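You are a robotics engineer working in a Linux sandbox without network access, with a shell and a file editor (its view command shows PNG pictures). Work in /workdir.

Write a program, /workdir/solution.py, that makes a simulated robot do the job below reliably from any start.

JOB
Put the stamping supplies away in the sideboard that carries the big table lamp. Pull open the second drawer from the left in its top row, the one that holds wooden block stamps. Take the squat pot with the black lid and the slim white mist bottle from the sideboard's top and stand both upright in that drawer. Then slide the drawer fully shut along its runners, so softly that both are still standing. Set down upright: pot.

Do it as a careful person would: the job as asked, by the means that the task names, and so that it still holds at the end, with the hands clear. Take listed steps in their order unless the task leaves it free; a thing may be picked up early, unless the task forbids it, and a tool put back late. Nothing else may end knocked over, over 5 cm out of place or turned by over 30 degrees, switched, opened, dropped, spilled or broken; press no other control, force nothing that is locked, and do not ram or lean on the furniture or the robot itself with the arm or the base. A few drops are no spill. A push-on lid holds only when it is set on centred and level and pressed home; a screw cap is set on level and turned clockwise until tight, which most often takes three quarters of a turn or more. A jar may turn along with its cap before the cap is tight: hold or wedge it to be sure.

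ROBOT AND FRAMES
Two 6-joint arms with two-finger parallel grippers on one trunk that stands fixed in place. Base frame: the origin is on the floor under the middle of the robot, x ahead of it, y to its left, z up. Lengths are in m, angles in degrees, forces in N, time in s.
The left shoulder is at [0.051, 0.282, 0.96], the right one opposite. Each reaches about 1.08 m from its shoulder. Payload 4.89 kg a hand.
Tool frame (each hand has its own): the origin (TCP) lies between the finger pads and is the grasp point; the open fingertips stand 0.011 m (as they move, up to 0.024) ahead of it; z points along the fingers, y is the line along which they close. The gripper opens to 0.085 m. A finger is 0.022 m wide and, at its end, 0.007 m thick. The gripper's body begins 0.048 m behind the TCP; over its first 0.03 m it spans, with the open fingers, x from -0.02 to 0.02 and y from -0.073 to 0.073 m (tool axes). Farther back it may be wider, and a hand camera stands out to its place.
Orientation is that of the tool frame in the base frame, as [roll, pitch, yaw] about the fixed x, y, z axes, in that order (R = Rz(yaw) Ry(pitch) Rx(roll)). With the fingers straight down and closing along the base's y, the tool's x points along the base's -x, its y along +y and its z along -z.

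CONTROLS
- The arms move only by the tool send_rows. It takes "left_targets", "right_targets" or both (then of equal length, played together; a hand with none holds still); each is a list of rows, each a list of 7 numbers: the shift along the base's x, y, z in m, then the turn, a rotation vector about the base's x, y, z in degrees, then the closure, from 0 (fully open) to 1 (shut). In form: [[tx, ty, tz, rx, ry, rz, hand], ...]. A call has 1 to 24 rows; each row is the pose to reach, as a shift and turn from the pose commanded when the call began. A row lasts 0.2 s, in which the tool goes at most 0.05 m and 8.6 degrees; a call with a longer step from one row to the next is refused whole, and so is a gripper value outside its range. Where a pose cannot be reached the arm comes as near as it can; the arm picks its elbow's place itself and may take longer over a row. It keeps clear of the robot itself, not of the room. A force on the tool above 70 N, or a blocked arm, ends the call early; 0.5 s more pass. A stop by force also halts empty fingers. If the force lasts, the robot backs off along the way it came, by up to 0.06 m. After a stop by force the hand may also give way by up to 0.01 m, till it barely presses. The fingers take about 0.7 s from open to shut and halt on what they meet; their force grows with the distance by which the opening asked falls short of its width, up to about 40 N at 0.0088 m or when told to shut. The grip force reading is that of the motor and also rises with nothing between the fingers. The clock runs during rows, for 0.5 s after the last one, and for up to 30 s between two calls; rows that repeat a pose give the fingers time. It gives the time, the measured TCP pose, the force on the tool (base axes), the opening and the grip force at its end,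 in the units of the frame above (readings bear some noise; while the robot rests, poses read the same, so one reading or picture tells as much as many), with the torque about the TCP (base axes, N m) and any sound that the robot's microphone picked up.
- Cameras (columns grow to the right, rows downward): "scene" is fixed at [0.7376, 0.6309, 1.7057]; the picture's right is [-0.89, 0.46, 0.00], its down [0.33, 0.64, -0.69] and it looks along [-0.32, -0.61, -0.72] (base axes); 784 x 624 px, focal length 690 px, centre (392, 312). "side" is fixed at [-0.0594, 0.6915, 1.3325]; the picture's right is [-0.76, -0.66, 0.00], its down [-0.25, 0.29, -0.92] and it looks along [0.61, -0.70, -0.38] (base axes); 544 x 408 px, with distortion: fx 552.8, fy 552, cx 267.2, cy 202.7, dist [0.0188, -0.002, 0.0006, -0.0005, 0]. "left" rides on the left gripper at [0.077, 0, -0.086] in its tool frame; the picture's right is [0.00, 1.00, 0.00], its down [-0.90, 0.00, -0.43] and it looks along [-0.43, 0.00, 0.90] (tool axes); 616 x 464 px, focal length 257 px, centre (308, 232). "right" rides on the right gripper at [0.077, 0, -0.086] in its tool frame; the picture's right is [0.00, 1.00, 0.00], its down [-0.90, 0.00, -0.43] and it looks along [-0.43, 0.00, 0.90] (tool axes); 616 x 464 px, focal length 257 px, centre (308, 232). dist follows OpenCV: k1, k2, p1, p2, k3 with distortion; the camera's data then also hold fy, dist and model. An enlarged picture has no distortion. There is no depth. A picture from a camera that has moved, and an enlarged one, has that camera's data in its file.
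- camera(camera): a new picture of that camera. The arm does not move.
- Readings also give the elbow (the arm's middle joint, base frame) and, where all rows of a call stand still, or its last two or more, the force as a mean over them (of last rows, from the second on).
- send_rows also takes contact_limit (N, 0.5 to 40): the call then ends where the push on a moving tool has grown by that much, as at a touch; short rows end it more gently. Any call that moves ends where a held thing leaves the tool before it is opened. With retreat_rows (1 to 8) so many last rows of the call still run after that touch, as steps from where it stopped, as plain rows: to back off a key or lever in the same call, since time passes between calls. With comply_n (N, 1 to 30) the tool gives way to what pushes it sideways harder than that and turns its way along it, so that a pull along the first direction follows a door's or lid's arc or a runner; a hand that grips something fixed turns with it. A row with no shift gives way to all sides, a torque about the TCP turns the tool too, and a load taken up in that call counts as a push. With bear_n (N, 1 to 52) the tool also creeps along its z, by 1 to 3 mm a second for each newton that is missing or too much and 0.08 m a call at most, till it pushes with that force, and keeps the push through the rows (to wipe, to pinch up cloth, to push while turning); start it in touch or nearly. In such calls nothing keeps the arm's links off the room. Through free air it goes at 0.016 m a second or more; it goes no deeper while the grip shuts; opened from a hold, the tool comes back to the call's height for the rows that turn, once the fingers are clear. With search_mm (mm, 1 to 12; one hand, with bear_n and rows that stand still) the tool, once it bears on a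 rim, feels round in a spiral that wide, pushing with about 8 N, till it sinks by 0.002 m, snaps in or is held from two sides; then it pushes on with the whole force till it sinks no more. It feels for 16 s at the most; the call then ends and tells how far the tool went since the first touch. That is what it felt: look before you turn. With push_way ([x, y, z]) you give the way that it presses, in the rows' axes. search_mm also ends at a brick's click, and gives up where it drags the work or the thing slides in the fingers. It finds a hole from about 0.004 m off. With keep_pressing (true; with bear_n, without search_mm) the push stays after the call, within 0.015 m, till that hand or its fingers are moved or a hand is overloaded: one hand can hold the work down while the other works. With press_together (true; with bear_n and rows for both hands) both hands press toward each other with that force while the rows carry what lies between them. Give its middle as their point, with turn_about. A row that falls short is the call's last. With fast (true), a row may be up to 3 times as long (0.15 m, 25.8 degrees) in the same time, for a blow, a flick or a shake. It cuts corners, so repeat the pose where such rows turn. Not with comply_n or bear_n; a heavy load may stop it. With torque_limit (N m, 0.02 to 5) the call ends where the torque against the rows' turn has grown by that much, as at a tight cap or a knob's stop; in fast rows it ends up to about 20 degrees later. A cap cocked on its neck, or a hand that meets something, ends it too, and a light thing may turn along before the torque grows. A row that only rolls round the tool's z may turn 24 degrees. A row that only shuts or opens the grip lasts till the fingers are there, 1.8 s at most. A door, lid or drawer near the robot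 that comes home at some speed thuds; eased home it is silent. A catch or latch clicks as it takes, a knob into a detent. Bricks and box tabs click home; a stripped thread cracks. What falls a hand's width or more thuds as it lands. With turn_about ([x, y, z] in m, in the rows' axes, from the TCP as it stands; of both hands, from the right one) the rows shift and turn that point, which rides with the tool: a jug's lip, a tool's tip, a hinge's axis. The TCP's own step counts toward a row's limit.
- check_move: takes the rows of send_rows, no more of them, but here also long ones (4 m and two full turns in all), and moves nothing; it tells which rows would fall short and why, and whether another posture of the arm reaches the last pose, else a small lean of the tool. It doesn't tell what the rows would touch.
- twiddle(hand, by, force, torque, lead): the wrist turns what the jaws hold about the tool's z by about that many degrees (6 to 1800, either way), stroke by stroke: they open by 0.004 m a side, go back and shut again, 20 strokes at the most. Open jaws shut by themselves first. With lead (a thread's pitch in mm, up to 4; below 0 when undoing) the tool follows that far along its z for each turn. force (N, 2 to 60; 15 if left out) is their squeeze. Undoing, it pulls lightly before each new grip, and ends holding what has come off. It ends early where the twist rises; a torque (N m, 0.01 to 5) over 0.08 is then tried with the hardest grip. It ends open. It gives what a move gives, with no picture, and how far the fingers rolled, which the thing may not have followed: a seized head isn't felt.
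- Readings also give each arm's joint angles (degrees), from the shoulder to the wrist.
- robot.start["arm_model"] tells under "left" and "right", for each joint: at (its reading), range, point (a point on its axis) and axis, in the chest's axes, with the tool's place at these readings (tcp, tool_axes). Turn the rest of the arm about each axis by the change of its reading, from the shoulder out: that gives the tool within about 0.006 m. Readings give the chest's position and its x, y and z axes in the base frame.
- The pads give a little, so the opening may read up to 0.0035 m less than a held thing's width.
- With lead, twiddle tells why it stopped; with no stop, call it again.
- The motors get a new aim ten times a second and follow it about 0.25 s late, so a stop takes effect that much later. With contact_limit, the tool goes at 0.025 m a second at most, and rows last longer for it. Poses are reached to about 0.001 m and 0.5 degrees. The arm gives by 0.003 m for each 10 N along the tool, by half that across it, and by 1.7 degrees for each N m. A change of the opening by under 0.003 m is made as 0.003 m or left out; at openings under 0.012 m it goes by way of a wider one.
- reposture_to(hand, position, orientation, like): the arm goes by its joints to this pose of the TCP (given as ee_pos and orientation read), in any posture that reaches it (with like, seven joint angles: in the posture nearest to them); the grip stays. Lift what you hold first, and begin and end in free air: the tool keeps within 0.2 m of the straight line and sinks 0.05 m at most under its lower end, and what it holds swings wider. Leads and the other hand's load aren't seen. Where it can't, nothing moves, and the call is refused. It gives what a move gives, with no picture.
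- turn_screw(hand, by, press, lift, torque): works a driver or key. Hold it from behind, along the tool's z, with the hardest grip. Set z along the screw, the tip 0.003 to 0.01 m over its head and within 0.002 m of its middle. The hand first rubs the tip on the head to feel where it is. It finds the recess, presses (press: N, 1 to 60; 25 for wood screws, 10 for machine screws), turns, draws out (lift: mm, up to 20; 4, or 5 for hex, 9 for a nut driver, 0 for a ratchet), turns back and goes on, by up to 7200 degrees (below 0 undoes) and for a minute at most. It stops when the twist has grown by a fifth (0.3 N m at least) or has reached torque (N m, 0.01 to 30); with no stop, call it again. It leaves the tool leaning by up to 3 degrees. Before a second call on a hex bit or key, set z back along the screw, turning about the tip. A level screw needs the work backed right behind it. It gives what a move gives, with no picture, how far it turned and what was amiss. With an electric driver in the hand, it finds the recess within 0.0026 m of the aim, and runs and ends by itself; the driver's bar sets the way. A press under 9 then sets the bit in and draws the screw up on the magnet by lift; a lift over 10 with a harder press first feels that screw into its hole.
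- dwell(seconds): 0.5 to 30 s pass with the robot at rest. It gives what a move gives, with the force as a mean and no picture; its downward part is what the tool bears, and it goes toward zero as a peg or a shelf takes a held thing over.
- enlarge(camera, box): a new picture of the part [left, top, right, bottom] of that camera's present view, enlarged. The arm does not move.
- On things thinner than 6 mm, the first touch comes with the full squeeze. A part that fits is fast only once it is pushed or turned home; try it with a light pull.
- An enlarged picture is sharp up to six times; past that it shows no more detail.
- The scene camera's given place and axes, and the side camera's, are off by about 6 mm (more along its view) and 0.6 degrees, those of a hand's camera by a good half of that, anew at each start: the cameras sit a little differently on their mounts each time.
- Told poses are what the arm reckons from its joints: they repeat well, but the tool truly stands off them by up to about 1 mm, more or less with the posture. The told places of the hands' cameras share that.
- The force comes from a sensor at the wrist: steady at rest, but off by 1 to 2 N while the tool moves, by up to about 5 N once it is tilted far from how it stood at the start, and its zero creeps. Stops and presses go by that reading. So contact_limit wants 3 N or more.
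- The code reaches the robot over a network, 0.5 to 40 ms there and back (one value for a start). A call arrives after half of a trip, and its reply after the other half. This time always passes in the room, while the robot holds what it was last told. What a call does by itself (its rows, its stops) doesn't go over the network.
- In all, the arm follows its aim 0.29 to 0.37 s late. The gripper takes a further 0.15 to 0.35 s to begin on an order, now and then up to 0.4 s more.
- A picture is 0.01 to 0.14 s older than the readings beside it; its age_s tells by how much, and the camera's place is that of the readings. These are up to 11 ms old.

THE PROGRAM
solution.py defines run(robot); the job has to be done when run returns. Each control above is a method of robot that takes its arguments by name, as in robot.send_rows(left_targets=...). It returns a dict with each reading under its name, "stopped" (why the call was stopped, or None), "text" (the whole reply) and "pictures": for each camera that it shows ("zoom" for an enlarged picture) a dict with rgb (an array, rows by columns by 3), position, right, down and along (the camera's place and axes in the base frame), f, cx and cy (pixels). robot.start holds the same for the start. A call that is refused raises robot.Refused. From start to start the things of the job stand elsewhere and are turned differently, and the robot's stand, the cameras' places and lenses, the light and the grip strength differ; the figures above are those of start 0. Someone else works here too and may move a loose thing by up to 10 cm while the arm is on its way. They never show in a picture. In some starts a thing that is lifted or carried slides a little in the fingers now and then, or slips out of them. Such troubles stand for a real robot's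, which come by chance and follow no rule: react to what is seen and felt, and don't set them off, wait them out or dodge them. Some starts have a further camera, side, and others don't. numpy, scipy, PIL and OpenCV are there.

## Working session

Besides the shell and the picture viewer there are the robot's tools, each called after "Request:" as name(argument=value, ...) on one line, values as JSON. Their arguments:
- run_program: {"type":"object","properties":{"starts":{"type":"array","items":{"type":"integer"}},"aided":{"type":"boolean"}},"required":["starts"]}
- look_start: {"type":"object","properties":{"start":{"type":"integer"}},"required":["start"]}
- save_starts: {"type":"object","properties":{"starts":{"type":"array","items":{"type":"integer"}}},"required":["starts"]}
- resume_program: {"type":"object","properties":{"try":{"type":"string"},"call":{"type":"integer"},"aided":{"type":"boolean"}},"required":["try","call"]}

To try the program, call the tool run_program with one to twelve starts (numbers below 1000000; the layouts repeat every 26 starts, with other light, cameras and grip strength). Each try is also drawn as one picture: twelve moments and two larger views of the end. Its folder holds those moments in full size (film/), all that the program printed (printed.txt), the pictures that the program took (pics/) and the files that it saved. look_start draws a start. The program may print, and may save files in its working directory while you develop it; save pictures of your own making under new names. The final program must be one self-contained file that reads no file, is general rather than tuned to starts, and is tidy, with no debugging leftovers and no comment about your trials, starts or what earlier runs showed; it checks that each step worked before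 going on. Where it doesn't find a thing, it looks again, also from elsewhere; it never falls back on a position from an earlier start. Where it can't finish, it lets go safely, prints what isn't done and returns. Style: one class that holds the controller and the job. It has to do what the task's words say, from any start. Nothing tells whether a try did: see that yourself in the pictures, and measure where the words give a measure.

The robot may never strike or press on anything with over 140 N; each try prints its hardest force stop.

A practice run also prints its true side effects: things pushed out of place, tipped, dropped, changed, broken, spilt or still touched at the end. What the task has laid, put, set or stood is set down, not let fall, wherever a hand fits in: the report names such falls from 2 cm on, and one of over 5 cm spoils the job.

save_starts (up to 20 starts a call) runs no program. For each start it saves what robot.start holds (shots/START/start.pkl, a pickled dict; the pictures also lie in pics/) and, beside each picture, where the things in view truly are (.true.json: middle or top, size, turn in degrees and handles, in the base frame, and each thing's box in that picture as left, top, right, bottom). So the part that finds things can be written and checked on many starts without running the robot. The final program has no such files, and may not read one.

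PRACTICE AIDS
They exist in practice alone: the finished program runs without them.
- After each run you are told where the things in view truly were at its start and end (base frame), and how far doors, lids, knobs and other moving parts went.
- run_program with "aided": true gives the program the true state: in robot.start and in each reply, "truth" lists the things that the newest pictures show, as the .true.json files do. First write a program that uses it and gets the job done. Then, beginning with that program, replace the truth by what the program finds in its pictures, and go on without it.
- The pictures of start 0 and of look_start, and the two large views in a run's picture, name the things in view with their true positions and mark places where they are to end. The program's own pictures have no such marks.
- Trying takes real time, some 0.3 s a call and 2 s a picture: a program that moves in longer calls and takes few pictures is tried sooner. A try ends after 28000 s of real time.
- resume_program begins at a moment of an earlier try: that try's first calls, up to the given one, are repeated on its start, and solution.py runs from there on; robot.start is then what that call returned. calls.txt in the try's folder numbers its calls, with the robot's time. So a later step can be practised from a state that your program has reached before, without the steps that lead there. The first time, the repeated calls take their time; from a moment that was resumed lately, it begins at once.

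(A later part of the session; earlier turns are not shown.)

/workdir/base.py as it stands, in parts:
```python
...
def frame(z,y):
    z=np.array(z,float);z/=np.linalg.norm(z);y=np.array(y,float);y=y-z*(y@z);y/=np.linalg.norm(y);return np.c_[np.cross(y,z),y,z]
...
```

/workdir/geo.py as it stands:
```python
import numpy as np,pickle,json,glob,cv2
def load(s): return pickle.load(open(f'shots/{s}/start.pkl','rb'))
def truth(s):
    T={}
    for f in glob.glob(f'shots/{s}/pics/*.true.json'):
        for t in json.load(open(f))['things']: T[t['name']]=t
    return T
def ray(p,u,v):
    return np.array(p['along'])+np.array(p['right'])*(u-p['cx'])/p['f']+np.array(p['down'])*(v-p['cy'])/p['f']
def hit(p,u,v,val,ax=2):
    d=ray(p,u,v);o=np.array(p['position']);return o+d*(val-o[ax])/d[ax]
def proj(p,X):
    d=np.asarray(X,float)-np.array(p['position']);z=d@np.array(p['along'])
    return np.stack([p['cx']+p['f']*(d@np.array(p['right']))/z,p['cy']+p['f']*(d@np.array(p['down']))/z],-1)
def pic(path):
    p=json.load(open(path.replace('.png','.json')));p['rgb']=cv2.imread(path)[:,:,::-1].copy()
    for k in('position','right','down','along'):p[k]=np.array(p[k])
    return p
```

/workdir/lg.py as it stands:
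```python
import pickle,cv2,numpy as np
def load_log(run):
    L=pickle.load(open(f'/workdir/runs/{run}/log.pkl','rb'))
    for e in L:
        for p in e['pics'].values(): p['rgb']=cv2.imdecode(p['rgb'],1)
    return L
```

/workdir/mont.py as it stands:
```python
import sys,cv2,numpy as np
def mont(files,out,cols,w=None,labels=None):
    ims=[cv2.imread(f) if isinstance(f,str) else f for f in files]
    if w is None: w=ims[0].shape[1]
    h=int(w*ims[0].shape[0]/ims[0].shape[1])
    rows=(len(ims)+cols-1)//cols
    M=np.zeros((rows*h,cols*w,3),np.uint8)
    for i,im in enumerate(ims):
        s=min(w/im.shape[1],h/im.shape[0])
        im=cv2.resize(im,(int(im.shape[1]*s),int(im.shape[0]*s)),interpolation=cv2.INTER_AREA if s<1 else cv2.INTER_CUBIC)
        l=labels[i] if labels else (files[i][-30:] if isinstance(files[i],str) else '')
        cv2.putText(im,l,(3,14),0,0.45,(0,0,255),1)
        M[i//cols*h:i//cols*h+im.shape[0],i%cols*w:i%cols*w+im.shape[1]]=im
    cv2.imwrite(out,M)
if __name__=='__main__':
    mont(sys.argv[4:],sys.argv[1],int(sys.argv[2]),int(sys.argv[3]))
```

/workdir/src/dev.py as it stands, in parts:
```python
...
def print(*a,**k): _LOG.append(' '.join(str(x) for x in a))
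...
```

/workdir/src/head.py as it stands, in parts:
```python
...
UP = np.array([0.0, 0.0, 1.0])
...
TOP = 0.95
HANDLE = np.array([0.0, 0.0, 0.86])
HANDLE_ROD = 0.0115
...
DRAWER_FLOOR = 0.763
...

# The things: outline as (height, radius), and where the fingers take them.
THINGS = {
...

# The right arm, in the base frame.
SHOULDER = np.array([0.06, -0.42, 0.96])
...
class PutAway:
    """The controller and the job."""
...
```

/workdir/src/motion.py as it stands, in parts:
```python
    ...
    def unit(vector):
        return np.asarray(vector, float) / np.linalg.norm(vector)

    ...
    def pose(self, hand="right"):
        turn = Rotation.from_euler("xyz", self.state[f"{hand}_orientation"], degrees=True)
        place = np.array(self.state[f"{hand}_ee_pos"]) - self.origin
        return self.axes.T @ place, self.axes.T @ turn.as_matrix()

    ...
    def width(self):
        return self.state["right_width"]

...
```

View /workdir/v/a.png

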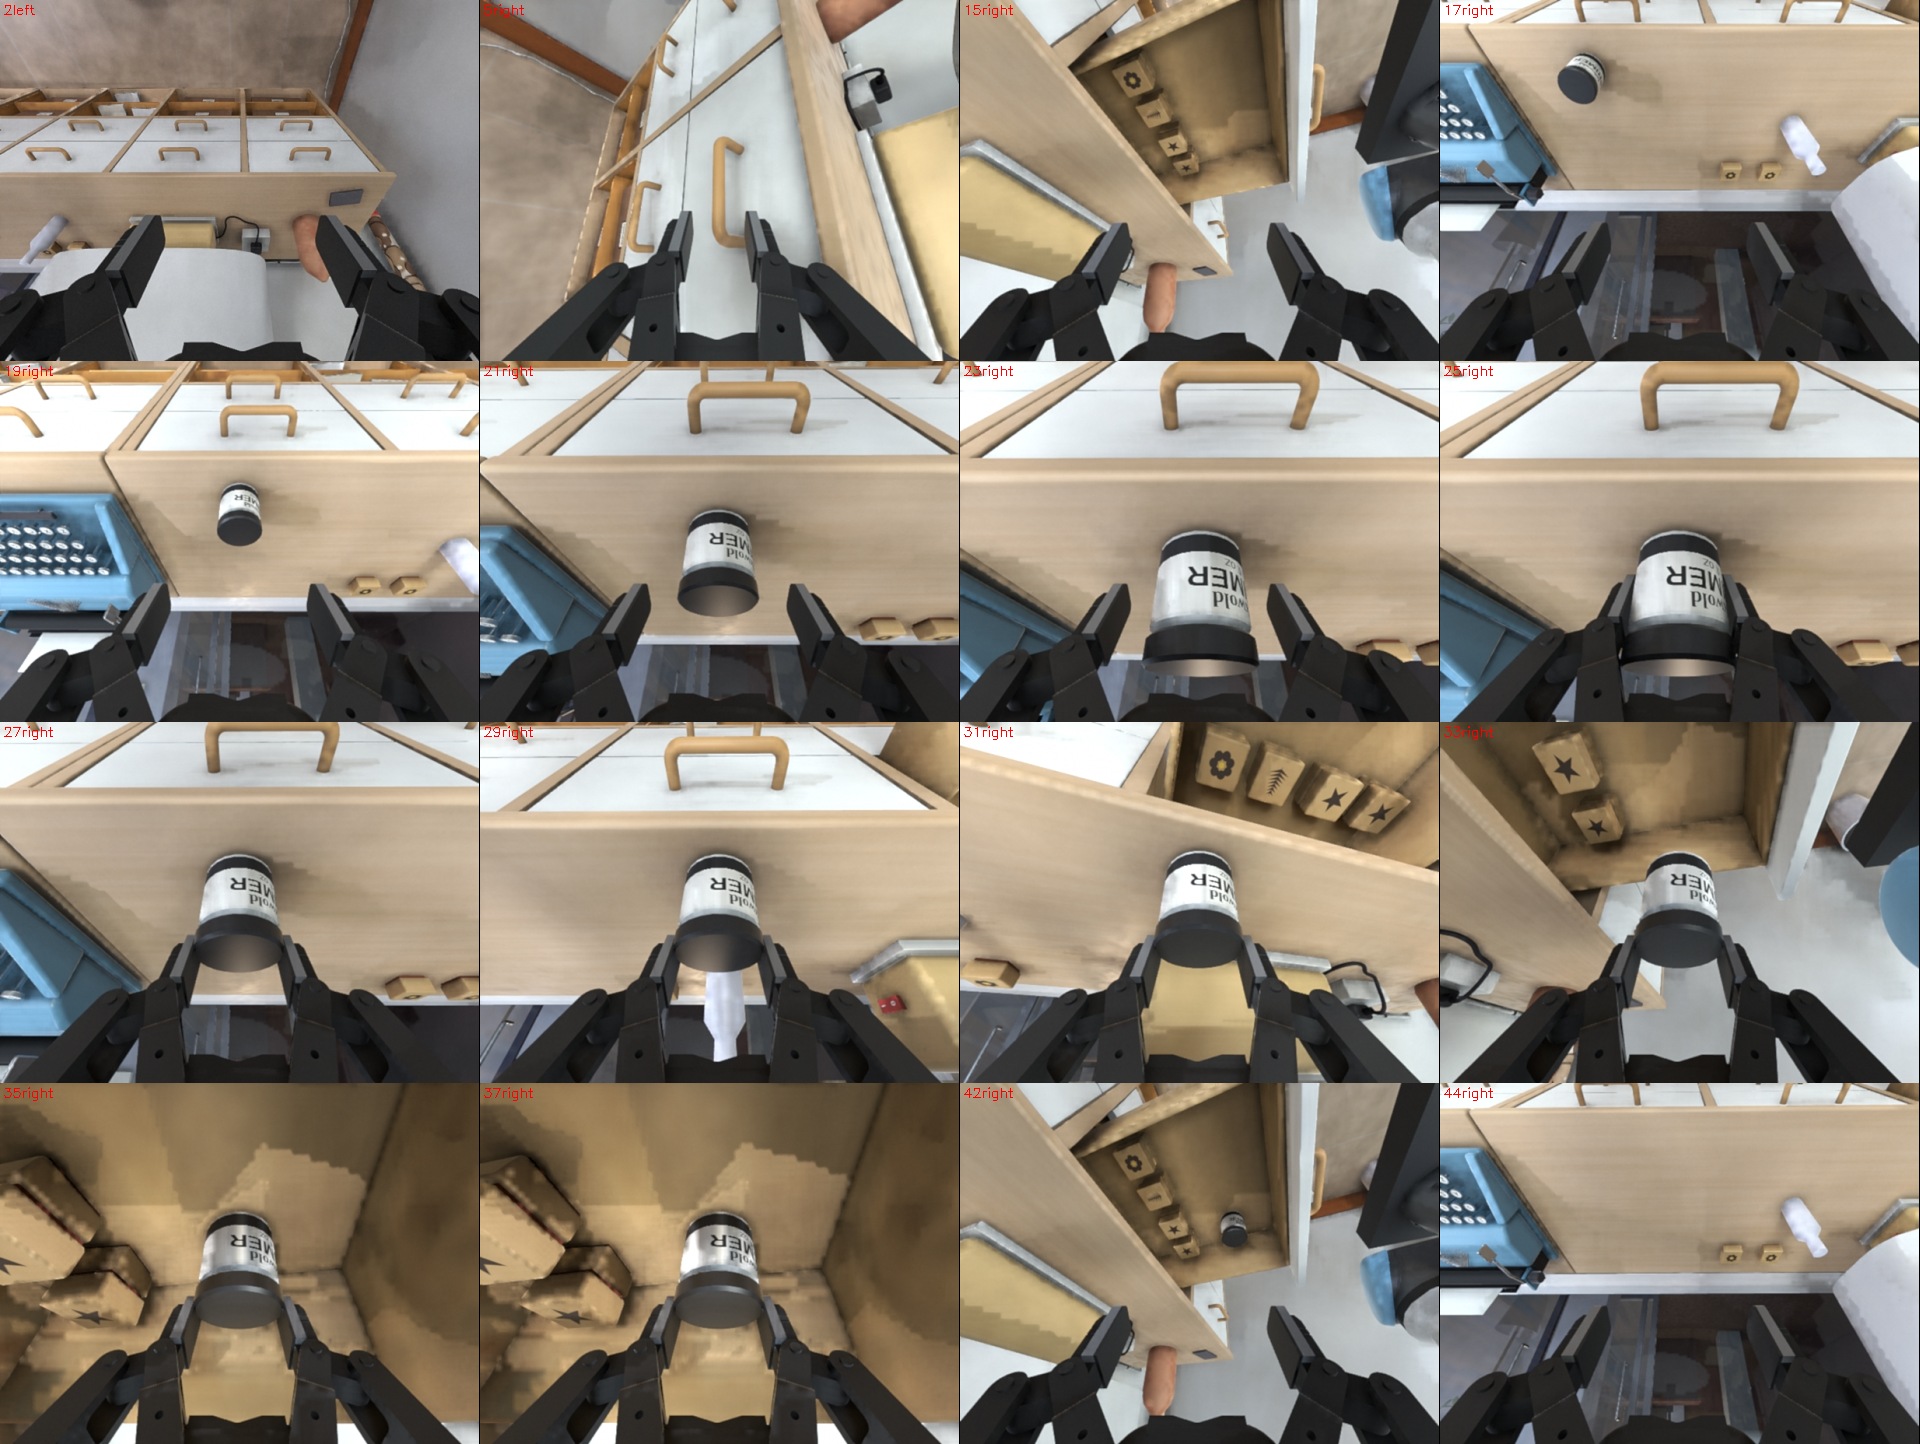

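```bash
cd /workdir && cat > t.py <<'E'
from geo import *
from scipy.spatial.transform import Rotation as R
np.set_printoptions(precision=3,suppress=True,linewidth=200)
for s in range(26):
    S=load(s);T=truth(s)
    p=S['pictures']['right'];A=R.from_euler('xyz',S['right_orientation'],degrees=True).as_matrix()
    H=None
    for k,t in T.items():
        if 'handles' in t and 'second upper' in k: H=np.array(t['handles'][0])
    o=[(np.array(T[n]['centre'])-H)[:2] if n in T and H is not None else None for n in('primer pot','ink mist bottle')]
    print(s,A.T@(np.array(p['position'])-S['right_ee_pos']),A.T@np.array(p['along']),round(p['f']),p['cx'],p['rgb'].shape[:2],'dist' in p,*o,np.array(S['left_ee_pos']),np.array(S['right_ee_pos']))
E
python3 t.py
```

```text
0 [ 0.076  0.    -0.086] [-0.431 -0.     0.902] 257 308.0 (464, 616) False [ 0.059 -0.635] [ 0.12  -0.735] [0.499 0.257 1.196] [ 0.461 -0.111  1.218]
1 [ 0.076  0.    -0.086] [-0.431 -0.002  0.902] 257 308.0 (464, 616) False [ 0.092 -0.853] [ 0.265 -0.782] [0.569 0.303 1.192] [ 0.424 -0.211  1.271]
2 [ 0.077  0.001 -0.086] [-0.428 -0.001  0.904] 257 308.0 (464, 616) False [ 0.198 -0.771] [ 0.067 -0.837] [0.411 0.235 1.276] [ 0.44  -0.177  1.232]
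3 [ 0.077 -0.001 -0.086] [-0.43  -0.001  0.903] 257 308.0 (464, 616) False [ 0.08  -0.721] [ 0.196 -0.65 ] [0.464 0.315 1.202] [ 0.462 -0.107  1.213]
4 [ 0.077  0.001 -0.086] [-0.429  0.001  0.903] 257 308.0 (464, 616) False [ 0.126 -0.744] [ 0.199 -0.556] [0.54  0.378 1.187] [ 0.453 -0.142  1.203]
5 [ 0.076 -0.001 -0.086] [-0.431  0.     0.903] 257 308.0 (464, 616) False [ 0.184 -0.487] [ 0.316 -0.775] [0.547 0.307 1.189] [ 0.464 -0.097  1.207]
6 [ 0.076  0.001 -0.086] [-0.43  -0.001  0.903] 257 308.0 (464, 616) False [ 0.064 -0.431] [ 0.378 -0.673] [0.479 0.291 1.256] [ 0.377 -0.093  1.251]
7 [ 0.076 -0.    -0.086] [-0.43   0.001  0.903] 257 308.0 (464, 616) False [ 0.124 -0.384] [ 0.064 -0.664] [0.484 0.283 1.197] [ 0.381 -0.073  1.266]
8 [ 0.076  0.001 -0.086] [-0.431 -0.002  0.902] 257 308.0 (464, 616) False [ 0.335 -0.616] [ 0.186 -0.703] [0.487 0.278 1.235] [ 0.458 -0.123  1.222]
9 [ 0.076  0.    -0.086] [-0.429  0.002  0.903] 257 308.0 (464, 616) False [ 0.08  -0.752] [ 0.188 -0.364] [0.572 0.36  1.197] [ 0.382 -0.07   1.216]
10 [ 0.077  0.001 -0.086] [-0.43  -0.001  0.903] 257 308.0 (464, 616) False [ 0.241 -0.577] [ 0.166 -0.456] [0.457 0.325 1.19 ] [ 0.465 -0.096  1.211]
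11 [ 0.077 -0.    -0.086] [-0.429 -0.     0.903] 257 308.0 (464, 616) False [ 0.192 -0.398] [ 0.275 -0.748] [0.523 0.332 1.194] [ 0.536 -0.163  1.179]
12 [ 0.077  0.001 -0.086] [-0.429  0.     0.903] 257 308.0 (464, 616) False [ 0.077 -0.641] [ 0.364 -0.635] [0.519 0.29  1.177] [ 0.512 -0.229  1.182]
13 [ 0.078  0.    -0.086] [-0.43   0.002  0.903] 257 308.0 (464, 616) False [ 0.199 -0.822] [ 0.051 -0.81 ] [0.502 0.25  1.175] [ 0.453 -0.142  1.22 ]
14 [ 0.076 -0.001 -0.085] [-0.431  0.     0.902] 257 308.0 (464, 616) False [ 0.08  -0.665] [ 0.334 -0.833] [0.478 0.293 1.245] [ 0.512 -0.227  1.18 ]
15 [ 0.076  0.001 -0.086] [-0.429  0.002  0.903] 257 308.0 (464, 616) False [ 0.144 -0.44 ] [ 0.058 -0.839] [0.351 0.166 1.278] [ 0.534 -0.171  1.181]
16 [ 0.078  0.    -0.086] [-0.431 -0.001  0.902] 257 308.0 (464, 616) False [ 0.154 -0.732] [ 0.244 -0.634] [0.451 0.145 1.2  ] [ 0.511 -0.23   1.197]
17 [ 0.077  0.001 -0.086] [-0.431  0.002  0.902] 257 308.0 (464, 616) False [ 0.054 -0.525] [ 0.226 -0.871] [0.45  0.334 1.218] [ 0.383 -0.06   1.226]
18 [ 0.078  0.    -0.086] [-0.43   0.003  0.903] 257 308.0 (464, 616) False [ 0.237 -0.842] [ 0.171 -0.694] [0.432 0.195 1.238] [ 0.364 -0.131  1.256]
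19 [ 0.077 -0.001 -0.086] [-0.429 -0.     0.904] 257 308.0 (464, 616) False [ 0.051 -0.58 ] [ 0.252 -0.827] [0.398 0.257 1.273] [ 0.435 -0.188  1.254]
20 [ 0.076  0.    -0.086] [-0.431  0.002  0.902] 257 308.0 (464, 616) False [ 0.079 -0.839] [ 0.142 -0.597] [0.526 0.193 1.187] [ 0.547 -0.24   1.175]
21 [ 0.077  0.001 -0.086] [-0.43   0.002  0.903] 257 308.0 (464, 616) False [ 0.198 -0.562] [ 0.22  -0.768] [0.51  0.232 1.21 ] [ 0.446 -0.161  1.246]
22 [ 0.077 -0.001 -0.086] [-0.43   0.     0.903] 257 308.0 (464, 616) False [ 0.073 -0.604] [ 0.079 -0.732] [0.479 0.291 1.21 ] [ 0.361 -0.142  1.268]
23 [ 0.076  0.001 -0.086] [-0.43  -0.     0.903] 257 308.0 (464, 616) False [ 0.1   -0.586] [ 0.193 -0.578] [0.531 0.391 1.207] [ 0.366 -0.129  1.265]
24 [ 0.077 -0.    -0.086] [-0.431  0.001  0.902] 257 308.0 (464, 616) False [ 0.065 -0.424] [ 0.215 -0.411] [0.466 0.312 1.241] [ 0.473 -0.04   1.151]
25 [ 0.076 -0.001 -0.086] [-0.429 -0.     0.903] 257 308.0 (464, 616) False [ 0.065 -0.695] [ 0.158 -0.79 ] [0.507 0.239 1.221] [ 0.525 -0.195  1.192]
```

```bash
cd /workdir && cat > src/sight.py <<'E'

    # ---------------------------------------------------------------- seeing

    def look(self, hand="right"):
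        """A hand camera's picture: maps of warmth, brightness and what the fingers leave free."""
        picture = self.robot.camera(camera=hand)["pictures"][hand]
        rgb = cv2.GaussianBlur(picture["rgb"].astype(np.float32), (0, 0), 0.8) + 8
        f, cx, cy = picture["f"], picture["cx"] - 0.5, picture["cy"] - 0.5
        turn = np.array([picture[axis] for axis in ("right", "down", "along")]) @ self.axes
        view = SimpleNamespace(eye=self.axes.T @ (np.array(picture["position"]) - self.origin),
                               lens=np.array([[f, 0, cx], [0, f, cy], [0, 0, 1]]) @ turn)
        free = np.ones(rgb.shape[:2], np.float32)
        p, a = self.pose(hand)
        for part in self.finger_parts(self.state[f"{hand}_width"]):
            corners = self.pixels(view, p + part @ a.T).astype(np.int32)
            cv2.fillConvexPoly(free, cv2.convexHull(corners), 0)
        view.maps = np.dstack([np.log(rgb[..., 0] / rgb[..., 2]), np.log(rgb.mean(axis=2)), free])
        return view

    @staticmethod
    def finger_parts(opening):
        """The pads, links and palm that hide the view, as corners in the tool frame."""
        y = opening / 2
        tip = 0.026 - 7.2 * y ** 2
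        pad = [(y - 0.001, tip), (y + 0.010, tip), (y - 0.001, tip - 0.04), (y + 0.014, tip - 0.04)]
        link = [(y, tip - 0.035), (y + 0.022, tip - 0.035), (0.008, -0.075), (0.075, -0.075)]
        palm = [(0, -0.056), (0.03, -0.056), (0, -0.075), (0.03, -0.075)]
        return [np.array([(x, side * y, z) for y, z in part for x in (-half, half)])
                for part, half in ((pad, 0.012), (link, 0.016), (palm, 0.02)) for side in (-1, 1)]

    @staticmethod
    def pixels(view, points):
        rays = (points - view.eye) @ view.lens.T
        return (rays[..., :2] / np.maximum(rays[..., 2:], 1e-3)).astype(np.float32)

    def sample(self, view, points):
        """Warmth, brightness and visibility at a table of points."""
        values = cv2.remap(view.maps, self.pixels(view, points), None, cv2.INTER_LINEAR)
        return values[..., 0], values[..., 1], values[..., 2] > 0.99

    @staticmethod
    def average(marks, visible, least=0.5):
        """Each row's mean mark; it fades where less than the least share is visible."""
        return (marks * visible).sum(axis=1) / np.maximum(visible.sum(axis=1), least * marks.shape[1])

    @staticmethod
    def grid(*ranges):
        return np.stack(np.meshgrid(*ranges, indexing="ij"), axis=-1).reshape(-1, len(ranges))

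    @staticmethod
    def marks(score, guesses, margin):
        parts = np.array_split(guesses, len(guesses) // 3000 + 1)
        return np.concatenate([score(part, margin) for part in parts])

    def fit(self, score, guesses, spread, margin, tries=3):
        """The best match, as (mark, values): the best guesses, refined by a shrinking search."""
        marks = self.marks(score, guesses, margin)
        noise = np.random.default_rng(0).normal(size=(100 * guesses.shape[1], guesses.shape[1]))
        matches = []
        for _ in range(tries):
            best = guesses[marks.argmax()]
            marks[(np.abs(guesses - best) <= 4 * np.asarray(spread)).all(axis=1)] = -np.inf
            for scale in (1.0, 0.8, 0.6, 0.4, 0.3, 0.2):
                trials = best + scale * noise * spread
                order = score(trials, max(scale, 0.5) * margin).argsort()
                best = trials[order[-8:]].mean(axis=0)
            matches.append((float(score(best[None], 0.7 * margin)[0]), best))
        return max(matches, key=lambda match: match[0])

    def handle_score(self, view, places, margin):
        """How well a warm wooden bow on a white front shows at each place."""
        bow = [((0, y, 0), (0, 1, 0)) for y in np.linspace(-0.036, 0.036, 7)]
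        bow += [((x, y, 0), (1, 0, 0)) for x in (0.013, 0.019, 0.025) for y in (-0.05, 0.05)]
        middle, along = np.array(bow).transpose(1, 0, 2)
        middle = places[:, None] + middle
        across = self.unit(np.cross(along, middle - view.eye))
        sides = []
        for side in (-across, across):
            inner, _, _ = self.sample(view, middle + max(HANDLE_ROD / 2 - margin, 0) * side)
            outer, _, visible = self.sample(view, middle + (HANDLE_ROD / 2 + margin) * side)
            sides.append(np.tanh((inner - outer) / 0.3) * visible)
        return np.minimum(*sides).mean(axis=1)

    def surface(self, view, foot, axis, heights, radii, shares):
        """Points on round bodies. A share of 0 faces the eye, 1 or -1 is on the silhouette,
        2 or -2 is on the far side."""
        sight = view.eye - foot
        flat = sight - axis * (sight * axis).sum(axis=1, keepdims=True)
        toward = self.unit(flat)
        rim = np.arccos(np.minimum(radii / np.linalg.norm(flat, axis=1, keepdims=True), 1))
        beyond = np.maximum(np.abs(shares) - 1, 0)
        angles = np.sign(shares) * (rim * (np.abs(shares) - beyond) + (np.pi - rim) * beyond)
        return (foot[:, None] + heights[:, None] * axis[:, None]
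                + (radii * np.cos(angles))[..., None] * toward[:, None]
                + (radii * np.sin(angles))[..., None] * np.cross(axis, toward)[:, None])

    def silhouette(self, view, name, foot, axis, grow):
        """Points round the silhouette of a thing that is grown by so much."""
        heights, radii = THINGS[name].outline.T
        along = np.repeat(np.linspace(0.008, heights[-1] - 0.006, 8), 2)
        sides = np.tile([-1.0, 1.0], 8)
        points = [self.surface(view, foot, axis, along, np.interp(along, heights, radii) + grow, sides)]
        level = ((view.eye - foot) * axis).sum(axis=1, keepdims=True)
        arc = np.array([-0.75, -0.45, -0.15, 0.15, 0.45, 0.75])
        for end, out in ((0, -1), (-1, 1)):
            shares = np.where(out * (level - heights[end]) > 0, 2 * np.sign(arc) - arc, arc)
            points.append(self.surface(view, foot, axis, np.full(6, heights[end] + out * grow),
                                       np.full(6, radii[end] + grow), shares))
        return np.concatenate(points, axis=1)

    def thing_score(self, view, name, foot, axis, margin):
        """How well a thing shows at each foot and axis: its edge, its lack of colour, its shades."""
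        shape = THINGS[name]
        warm_in, light_in, free_in = self.sample(view, self.silhouette(view, name, foot, axis, -margin))
        warm_out, light_out, free_out = self.sample(view, self.silhouette(view, name, foot, axis, margin))
        step = np.maximum((warm_out - warm_in) / 0.2, np.abs(light_out - light_in) / 0.8)
        edge = self.average(np.tanh(step), free_in & free_out)
        wood = np.sort(np.where(free_out, warm_out, -1), axis=1)[:, -6, None]
        table = self.grid(shape.light + shape.dark, [-0.6, -0.3, 0, 0.3, 0.6])
        radii = np.interp(table[:, 0], *shape.outline.T)
        warm, light, free = self.sample(view, self.surface(view, foot, axis, table[:, 0], radii, table[:, 1]))
        plain = self.average(np.clip((wood - warm) / 0.15, 0, 1), free)
        count = 5 * len(shape.light)
        if shape.dark:
            label = np.sort(light[:, :count], axis=1)[:, -count // 3, None]
            shades = self.average(np.clip((label - light[:, count:]) / 0.5, 0, 1), free[:, count:])
        else:
            ground = np.sort(light_out, axis=1)[:, -14, None]
            shades = self.average(np.clip((light - ground) / 0.3 + 1, 0, 1), free)
        return edge * (0.2 + 0.8 * plain) * (0.2 + 0.8 * shades)
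E
python3 - <<'E'
import re
s=open('/workdir/src/head.py').read()
a=s.index('# The things: outline');b=s.index('# The right arm, in')
s=s[:a]+'''# The things: outline as (height, radius), heights that are light and dark, and the grip.
THINGS = {
    "pot": SimpleNamespace(
        outline=np.array([(0, 0.0255), (0.053, 0.0255), (0.054, 0.027), (0.068, 0.027)]),
        light=[0.023, 0.030, 0.037, 0.044], dark=[0.010, 0.061], hold=0.038, tilt=25),
    "bottle": SimpleNamespace(
        outline=np.array([(0, 0.021), (0.085, 0.021), (0.100, 0.011), (0.135, 0.011)]),
        light=[0.015, 0.035, 0.055, 0.075, 0.105, 0.125], dark=[], hold=0.065, tilt=45),
}

'''+s[b:]
open('/workdir/src/head.py','w').write(s)
s=open('/workdir/src/motion.py').read()
s=s.replace("return np.asarray(vector, float) / np.linalg.norm(vector)","return vector / (np.linalg.norm(vector, axis=-1, keepdims=True) + 1e-12)")
open('/workdir/src/motion.py','w').write(s)
E
cat > off.py <<'E'
# offline harness: replays logged pictures into the class
import re,os,glob,time,pickle,numpy as np,cv2
from lg import load_log
from mont import mont
from scipy.spatial.transform import Rotation as R
np.set_printoptions(precision=4,suppress=True,linewidth=200)
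G={}
exec(''.join(open('/workdir/src/'+f+'.py').read() for f in os.environ.get('PARTS','head motion sight').split()),G)
globals().update({k:v for k,v in G.items() if k[0]!='_'})
class Fake:
    def __init__(s,start): s.start=start
    def camera(s,camera): return {'pictures':{camera:s.pic}}
def frames(run):
    L=load_log(run);txt=open(f'/workdir/runs/{run}/log.txt').read()
    W={int(m[1]):float(m[2]) for m in re.finditer(r'# (\d+) t [\d.]+ r .* w ([\d.]+)',txt)}
    S=L[0]['state']
    for e in L[1:]:
        for h,p in e['pics'].items():
            if h=='zoom': continue
            j=PutAway(Fake(S));j.robot.pic=p;j.origin=np.array(e['origin']);j.opened=e['opened']
            if 'axes' in e: j.axes=e['axes']
            if 'right_width' in e['state']: j.state=dict(e['state'])
            else:
                p0=L[0]['pics'][h];C=lambda p:np.array([p['right'],p['down'],p['along']]).T
                A0=R.from_euler('xyz',S[h+'_orientation'],degrees=True).as_matrix()
                A=R.from_matrix(C(p)@C(p0).T@A0)
                j.state[h+'_orientation']=A.as_euler('xyz',degrees=True)
                j.state[h+'_ee_pos']=np.array(p['position'])-A.as_matrix()@A0.T@(np.array(p0['position'])-S[h+'_ee_pos'])
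                ks=[k for k in W if k<e['n']]
                if h=='right' and ks: j.state['right_width']=W[max(ks)]
            v=j.look(h);v.bgr=p['rgb'][:,:,::-1].copy()
            yield e,h,j,v
NAMES={'pot':'primer pot','bottle':'ink mist bottle'}
def dots(j,v,im,P,c,s=1):
    for u in j.pixels(v,P).reshape(-1,2): cv2.circle(im,(int((u[0]+.5)*s),int((u[1]+.5)*s)),1,c,-1)
E
cat > t.py <<'E'
from off import *
ims=[]
for e,h,j,v in frames('008_start9'):
    if e['n'] in(5,19,25,35) or (j.width()<.045 and j.width()>.036 and len(ims)<6):
        im=np.clip(v.bgr.astype(float)*1.5,0,255).astype(np.uint8)
        cs,_=cv2.findContours((v.maps[...,2]<.5).astype(np.uint8),0,2);cv2.drawContours(im,cs,-1,(0,255,0),1);ims.append(im)
mont(ims,'v/a.png',3,616)
E
python3 t.py
```

```text
(no output)
```

View /workdir/v/a.png

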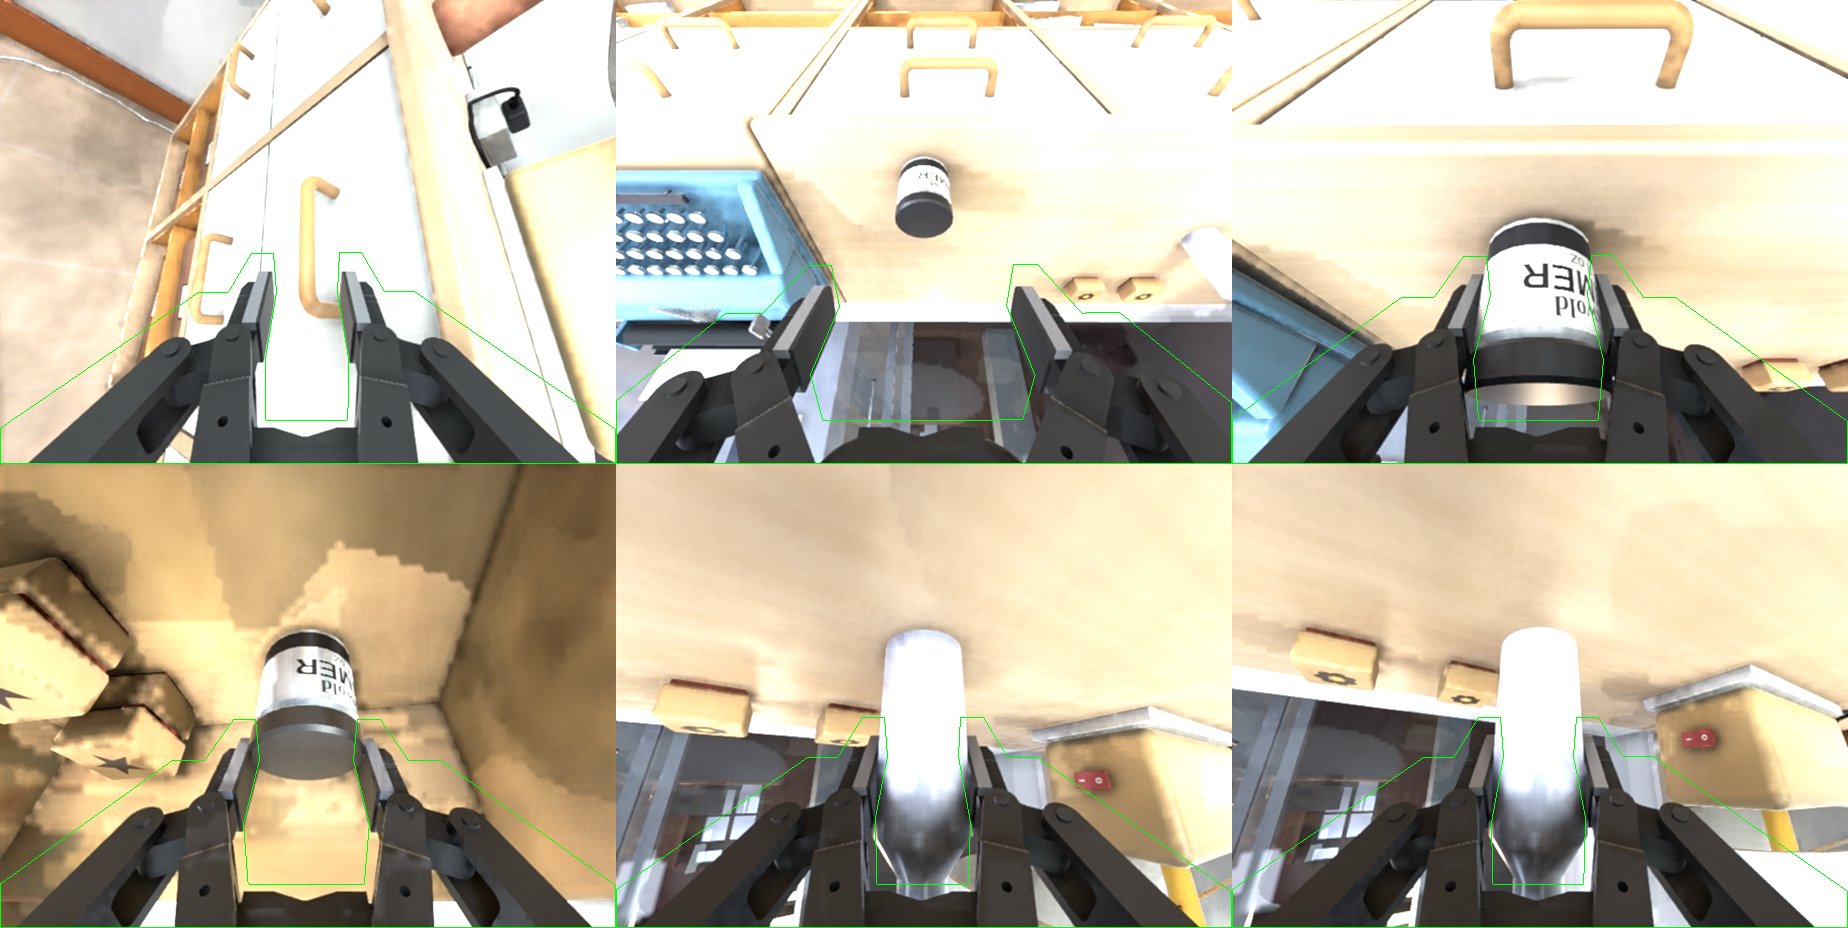

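```bash
cd /workdir && sed -i 's/tip = 0.026 - 7.2 \* y \*\* 2/tip = 0.022 - 7 * y ** 2/; s/((pad, 0.012), (link, 0.016), (palm, 0.02))/((pad, 0.011), (link, 0.014), (palm, 0.02))/' src/sight.py && cat > t5.py <<'E'
from off import *
DR='lamp sideboard second upper drawer'
for r in sorted(os.path.basename(x) for x in glob.glob('runs/00[678]*')):
    fr=list(frames(r));H=np.array(fr[-1][0]['origin'])+HANDLE
    e,h,j,v=fr[0];t0=time.time()
    g=j.grid(np.arange(.38,.75,.004),np.arange(-.3,.9,.006),[.86])
    sc=lambda p,m:j.handle_score(v,p,m)
    m=j.marks(sc,g,.005);out=[]
    for k in range(5):
        b=g[m.argmax()];mk=m.max();m[np.abs(g[:,1]-b[1])<.15]=-1
        mk,b=j.fit(sc,b[None],[.003,.003,0],.005,1);out.append(f'{mk:.2f}{np.round((b-H)[:2],3)}')
    print(r[4:],*out,round(time.time()-t0,1))
    out=[]
    for e,h,j,v in (fr[1],fr[-2],fr[-1]):
        T=np.array(e['T'][DR]['handles'][0])-j.origin
        sc=lambda p,m:j.handle_score(v,p,m)
        g=T+j.grid(np.arange(-.03,.031,.004),np.arange(-.03,.031,.006),[0])
        mk,b=j.fit(sc,g,[.003,.003,0],.004,1)
        mk3,b3=j.fit(sc,g,[.003,.003,.003],.004,1)
        out.append(f'{mk:.2f}{np.round((b-T)*1e3,1)[:2]} {mk3:.2f}{np.round((b3-T)*1e3,1)} |')
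    print('     ',*out)
E
python3 t5.py
```

```text
Traceback (most recent call last):
  File "/workdir/t5.py", line 4, in <module>
    fr=list(frames(r));H=np.array(fr[-1][0]['origin'])+HANDLE
  File "/workdir/off.py", line 14, in frames
    L=load_log(run);txt=open(f'/workdir/runs/{run}/log.txt').read()
                        ~~~~^^^^^^^^^^^^^^^^^^^^^^^^^^^^^^^^
FileNotFoundError: [Errno 2] No such file or directory: '/workdir/runs/006_start3/log.txt'
```

```bash
cd /workdir && cp runs/006_start3/printed.txt runs/006_start3/log.txt; python3 t5.py
```

```text
start3 0.83[ 0.001 -0.355] 0.85[0.003 0.363] 0.83[0.002 0.003] 0.19[-0.091  0.211] 0.17[-0.078 -0.198] 0.1
      0.84[4.  0.3] 0.85[-0.1 -1.3  3.2] | 0.80[3.9 0.2] 0.76[ 1.7 -0.8  3.3] | 0.83[3.9 0.9] 0.77[-0.5 -0.7  3.6] |
start0 0.88[-0.009  0.367] 0.88[-0.008  0.004] 0.86[-0.008 -0.36 ] 0.48[-0.102 -0.203] 0.17[-0.152  0.216] 0.1
      0.88[-1.4  1.8] 0.90[ 2.2  3.4 -3.4] | 0.89[-1.  3.] 0.91[ 2.   3.6 -2.9] | 0.87[-1.5  1.9] 0.91[ 2.2  3.5 -3.4] |
start1 0.85[ 0.002 -0.366] 0.83[ 0.002 -0.002] 0.85[0.003 0.363] 0.44[-0.093 -0.206] 0.21[-0.142  0.217] 0.1
      0.87[ 1.8 -2.9] 0.89[ 5.3 -1.7 -3. ] | 0.86[ 2.1 -1.8] 0.89[ 5.1 -1.4 -2.7] | 0.86[ 1.8 -3.1] 0.88[ 5.1 -1.8 -3. ] |
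start10 0.90[-0.007  0.358] 0.88[-0.006 -0.37 ] 0.89[-0.006 -0.004] 0.38[-0.132 -0.172] 0.45[-0.125  0.214] 0.1
      0.89[-1.   2.1] 0.90[-3.   1.   1.9] | 0.00[-33.  -31.4] 0.00[-33.  -31.4   1.9] | 0.00[-33.  -31.4] 0.00[-33.  -31.4   1.9] |
start12 0.88[-0.006  0.362] 0.87[-0.005 -0.002] 0.65[-0.005 -0.366] 0.25[-0.098  0.133] 0.19[-0.085 -0.193] 0.1
      0.72[-1.5  0.7] 0.90[ 6.3  1.8 -6. ] | 0.71[ 0.9 -3. ] 0.91[ 6.7  1.4 -5.5] | 0.73[-1.6  0.7] 0.90[ 5.7  1.8 -5.6] |
start14 0.80[-0.006  0.   ] 0.82[-0.002  0.36 ] 0.76[-0.01  -0.355] 0.36[-0.1 -0.2] 0.21[-0.145  0.217] 0.1
      0.72[-2.5  1.6] 0.90[ 5.5  2.9 -6.2] | 0.70[-1.4 -2.3] 0.89[ 4.9  3.1 -6.1] | 0.71[-3.   1.8] 0.90[ 5.2  3.  -6.4] |
start23 0.84[-0.007  0.359] 0.85[-0.004  0.001] 0.84[-0.001 -0.359] 0.39[-0.094 -0.203] 0.20[-0.147  0.216] 0.1
      0.88[ 1.9 -1.4] 0.89[ 3.9 -0.7 -1.8] | 0.87[ 2.1 -0.7] 0.88[ 4.5 -0.4 -2.1] | 0.88[ 1.8 -1.4] 0.89[ 3.9 -0.7 -1.9] |
start6 0.88[-0.008  0.366] 0.88[-0.007  0.004] 0.87[-0.008 -0.358] 0.32[-0.086 -0.201] 0.24[-0.125  0.221] 0.1
      0.74[ 2.4 -3.8] 0.90[-4.2 -6.3  7.2] | 0.65[ 3.5 -1.5] 0.81[-3.6 -6.1  6.4] | 0.71[ 2.6 -4.5] 0.82[-3.6 -6.7  6.6] |
start9 0.88[-0.004  0.367] 0.86[-0.005 -0.002] 0.86[-0.007 -0.369] 0.36[-0.085 -0.207] 0.22[-0.122  0.22 ] 0.1
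      0.87[ 0.5 -5.3] 0.89[ 3.5 -4.3 -2.7] | 0.87[ 0.5 -4.4] 0.88[ 3.  -4.1 -2.3] | 0.88[ 0.3 -5.5] 0.89[ 2.7 -4.8 -2.2] |
start1 0.85[ 0.002 -0.366] 0.83[ 0.002 -0.002] 0.85[0.003 0.363] 0.44[-0.093 -0.206] 0.21[-0.142  0.217] 0.1
      0.86[ 2. -3.] 0.90[ 5.7 -1.7 -3.3] | 0.85[ 1.7 -1.8] 0.90[ 5.4 -1.3 -3.1] | 0.87[ 1.8 -2.9] 0.89[ 4.9 -1.9 -2.8] |
start10 0.89[-0.007  0.358] 0.89[-0.005 -0.37 ] 0.88[-0.006 -0.004] 0.32[-0.133 -0.173] 0.43[-0.125  0.215] 0.1
      0.90[-1.   2.1] 0.90[-2.6  1.2  1.6] | 0.88[-0.1  1.9] 0.90[-3.1  1.1  2.8] | 0.89[-0.7  1.8] 0.89[-2.3  1.1  1.6] |
start14 0.82[-0.002  0.359] 0.79[-0.006  0.   ] 0.77[-0.009 -0.356] 0.36[-0.1 -0.2] 0.22[-0.145  0.209] 0.1
      0.71[-2.1  1.7] 0.90[ 5.6  2.9 -6.2] | 0.70[-1.1 -2.5] 0.90[ 5.2  2.9 -6. ] | 0.72[-2.4  1.2] 0.90[ 5.3  2.5 -6.3] |
start9 0.88[-0.004  0.367] 0.87[-0.005 -0.001] 0.87[-0.006 -0.369] 0.34[-0.085 -0.207] 0.18[-0.123  0.162] 0.1
      0.87[ 0.5 -5.2] 0.89[ 3.4 -4.3 -2.6] | 0.88[ 0.  -4.5] 0.89[ 2.5 -4.3 -2.3] | 0.87[ 0.2 -5.3] 0.89[ 3.2 -4.6 -2.5] |
```

```bash
cd /workdir && cat > t6.py <<'E'
from off import *
import sys
rows=[];ims=[]
for r in sorted(os.path.basename(x) for x in glob.glob('runs/00[678]*')):
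    for e,h,j,v in frames(r):
        if h!='right' or j.width()<.08: continue
        now={t['name']:t for t in e['truth']}
        for nm,N in NAMES.items():
          for where,z,xs,ys in(('top',TOP,(.03,.42),(-.92,-.25)),('dr',DRAWER_FLOOR,(.07-j.opened,.235-j.opened),(-.135,.135))):
            t=e['T'].get(N);Hh=THINGS[nm].outline[-1,0]
            if (where=='top')!=(j.pose()[0][1]<-.2): continue
            there=t is not None and t['tilt']<3 and abs(t['foot_top_z'][0]-z)<.004
            sc=lambda p,m:j.thing_score(v,nm,p,np.tile(UP,(len(p),1)),m)
            g=j.grid(np.arange(*xs,.006),np.arange(*ys,.006),[z])
            t0=time.time();mk,b=j.fit(sc,g,[.003,.003,0],.005);dt=time.time()-t0
            f=np.array(t['centre'])-j.origin-[0,0,Hh/2] if there else None
            d=(b-f)[:2]*1e3 if there else None
            ok=there and np.abs(d).max()<15
            rows.append((r,e['n'],nm,where,there,N in now,ok,mk,d,j.pose()[0][2],np.linalg.norm(b-v.eye),dt,b,f))
pickle.dump(rows,open('v/rows.pkl','wb'))
for nm in NAMES:
  for where in('top','dr'):
    Rr=[x for x in rows if x[2]==nm and x[3]==where]
    print(nm,where,'hit marks',np.round(np.sort([x[7] for x in Rr if x[6]]),2)[:25],len([x for x in Rr if x[6]]))
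    print('   false',[(x[0][4:],x[1],round(x[7],2),x[4],np.round(x[12][:2],2).tolist()) for x in sorted([x for x in Rr if not x[6]],key=lambda x:-x[7])[:6]])
    print('   missed',[(x[0][2:],x[1],round(x[7],2)) for x in Rr if x[4] and x[5] and not x[6]])
    for lo,hi in((0,.14),(.14,.2),(.2,.33),(.33,2)):
        D=np.array([x[8] for x in Rr if x[6] and lo<x[10]<=hi])
        if len(D): print('   dist',lo,hi,len(D),'mean',D.mean(0).round(1),'sd',D.std(0).round(1),'max',np.abs(D).max(0).round(1))
print(np.mean([x[11] for x in rows]))
E
python3 t6.py
```

```text
pot top hit marks [0.7  0.7  0.73 0.74 0.76 0.77 0.77 0.79 0.8  0.8  0.8  0.81 0.81 0.81 0.81 0.81 0.82 0.83 0.83 0.83 0.83 0.83 0.83 0.83 0.83] 74
   false [('start23', 46, 0.53, False, [0.29, -0.93]), ('start14', 50, 0.51, False, [0.31, -0.93]), ('start14', 63, 0.46, False, [0.29, -0.92]), ('start1', 48, 0.42, False, [0.28, -0.78]), ('start1', 59, 0.42, False, [0.3, -0.94]), ('start1', 46, 0.41, False, [0.28, -0.78])]
   missed []
   dist 0 0.14 5 mean [-1.4 -1.9] sd [4.1 0.8] max [5.5 3.3]
   dist 0.14 0.2 29 mean [ 2.5 -0.3] sd [4.1 1.6] max [8.7 3.2]
   dist 0.2 0.33 22 mean [ 2.3 -0.1] sd [4.1 1.7] max [8.1 3.4]
   dist 0.33 2 18 mean [ 2.7 -0.6] sd [4.8 1.8] max [8.1 5.1]
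pot dr hit marks [0.62 0.62 0.64 0.64 0.65 0.68 0.69 0.7  0.88 0.88 0.9  0.9  0.9  0.9  0.9  0.91 0.91 0.92 0.92 0.93 0.93] 21
   false [('start10', 84, 0.64, True, [-0.09, 0.02]), ('start9', 69, 0.62, True, [-0.09, 0.03]), ('start14', 86, 0.56, True, [-0.09, 0.03]), ('start14', 102, 0.46, True, [-0.09, 0.09]), ('start9', 15, 0.3, False, [-0.01, -0.15]), ('start9', 15, 0.3, False, [-0.01, -0.15])]
   missed [('7_start14', 102, 0.46), ('8_start10', 84, 0.64), ('8_start14', 86, 0.56), ('8_start9', 69, 0.62)]
   dist 0.33 2 21 mean [0.1 3.9] sd [2.6 3.9] max [ 5.3 11.7]
bottle top hit marks [0.56 0.56 0.63 0.63 0.64 0.64 0.64 0.64 0.65 0.65 0.65 0.65 0.66 0.66 0.66 0.67 0.68 0.68 0.69 0.7  0.7  0.7  0.7  0.71 0.71] 102
   false [('start10', 61, 0.78, False, [0.06, -0.48]), ('start3', 28, 0.77, True, [0.12, -0.64]), ('start23', 23, 0.75, True, [0.11, -0.59]), ('start1', 23, 0.73, True, [0.09, -0.86]), ('start14', 23, 0.72, True, [0.08, -0.67]), ('start9', 23, 0.7, True, [0.08, -0.76])]
   missed [('6_start3', 26, 0.63), ('6_start3', 28, 0.77), ('7_start0', 21, 0.55), ('7_start0', 23, 0.54), ('7_start1', 21, 0.43), ('7_start1', 23, 0.73), ('7_start10', 21, 0.55), ('7_start10', 23, 0.64), ('7_start12', 23, 0.65), ('7_start14', 19, 0.45), ('7_start14', 21, 0.62), ('7_start14', 23, 0.62), ('7_start14', 32, 0.68), ('7_start14', 36, 0.53), ('7_start14', 38, 0.68), ('7_start14', 40, 0.5), ('7_start23', 21, 0.56), ('7_start23', 23, 0.75), ('7_start6', 19, 0.43), ('7_start6', 21, 0.37), ('7_start6', 23, 0.54), ('7_start9', 21, 0.38), ('7_start9', 23, 0.65), ('7_start9', 30, 0.27), ('7_start9', 36, 0.42), ('7_start9', 38, 0.68), ('7_start9', 53, 0.41), ('7_start9', 55, 0.65), ('8_start1', 21, 0.53), ('8_start1', 23, 0.65), ('8_start10', 21, 0.65), ('8_start10', 23, 0.66), ('8_start10',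 36, 0.64), ('8_start10', 38, 0.65), ('8_start14', 19, 0.41), ('8_start14', 21, 0.6), ('8_start14', 23, 0.72), ('8_start9', 21, 0.36), ('8_start9', 23, 0.7)]
   dist 0 0.14 3 mean [-0.7 -1.2] sd [3.6 0.6] max [4.7 1.9]
   dist 0.14 0.2 13 mean [ 2.7 -0.9] sd [4.6 2.9] max [9.6 7.2]
   dist 0.2 0.33 38 mean [ 3.6 -0.4] sd [4.3 3.3] max [12.9  7.8]
   dist 0.33 2 48 mean [4.4 1.9] sd [5.2 3.7] max [11.9 10.4]
bottle dr hit marks [0.89 0.91 0.91 0.91 0.92 0.92 0.92 0.92 0.92 0.93 0.93 0.93] 12
   false [('start14', 15, 0.52, False, [-0.01, -0.15]), ('start14', 15, 0.5, False, [-0.01, -0.15]), ('start1', 42, 0.31, False, [-0.1, 0.07]), ('start12', 42, 0.29, False, [-0.1, 0.07]), ('start0', 42, 0.27, False, [-0.1, 0.07]), ('start3', 47, 0.27, False, [-0.1, 0.07])]
   missed []
   dist 0.33 2 12 mean [1.3 5.1] sd [2.2 3.8] max [ 4.  11.3]
0.13129239517022234
```

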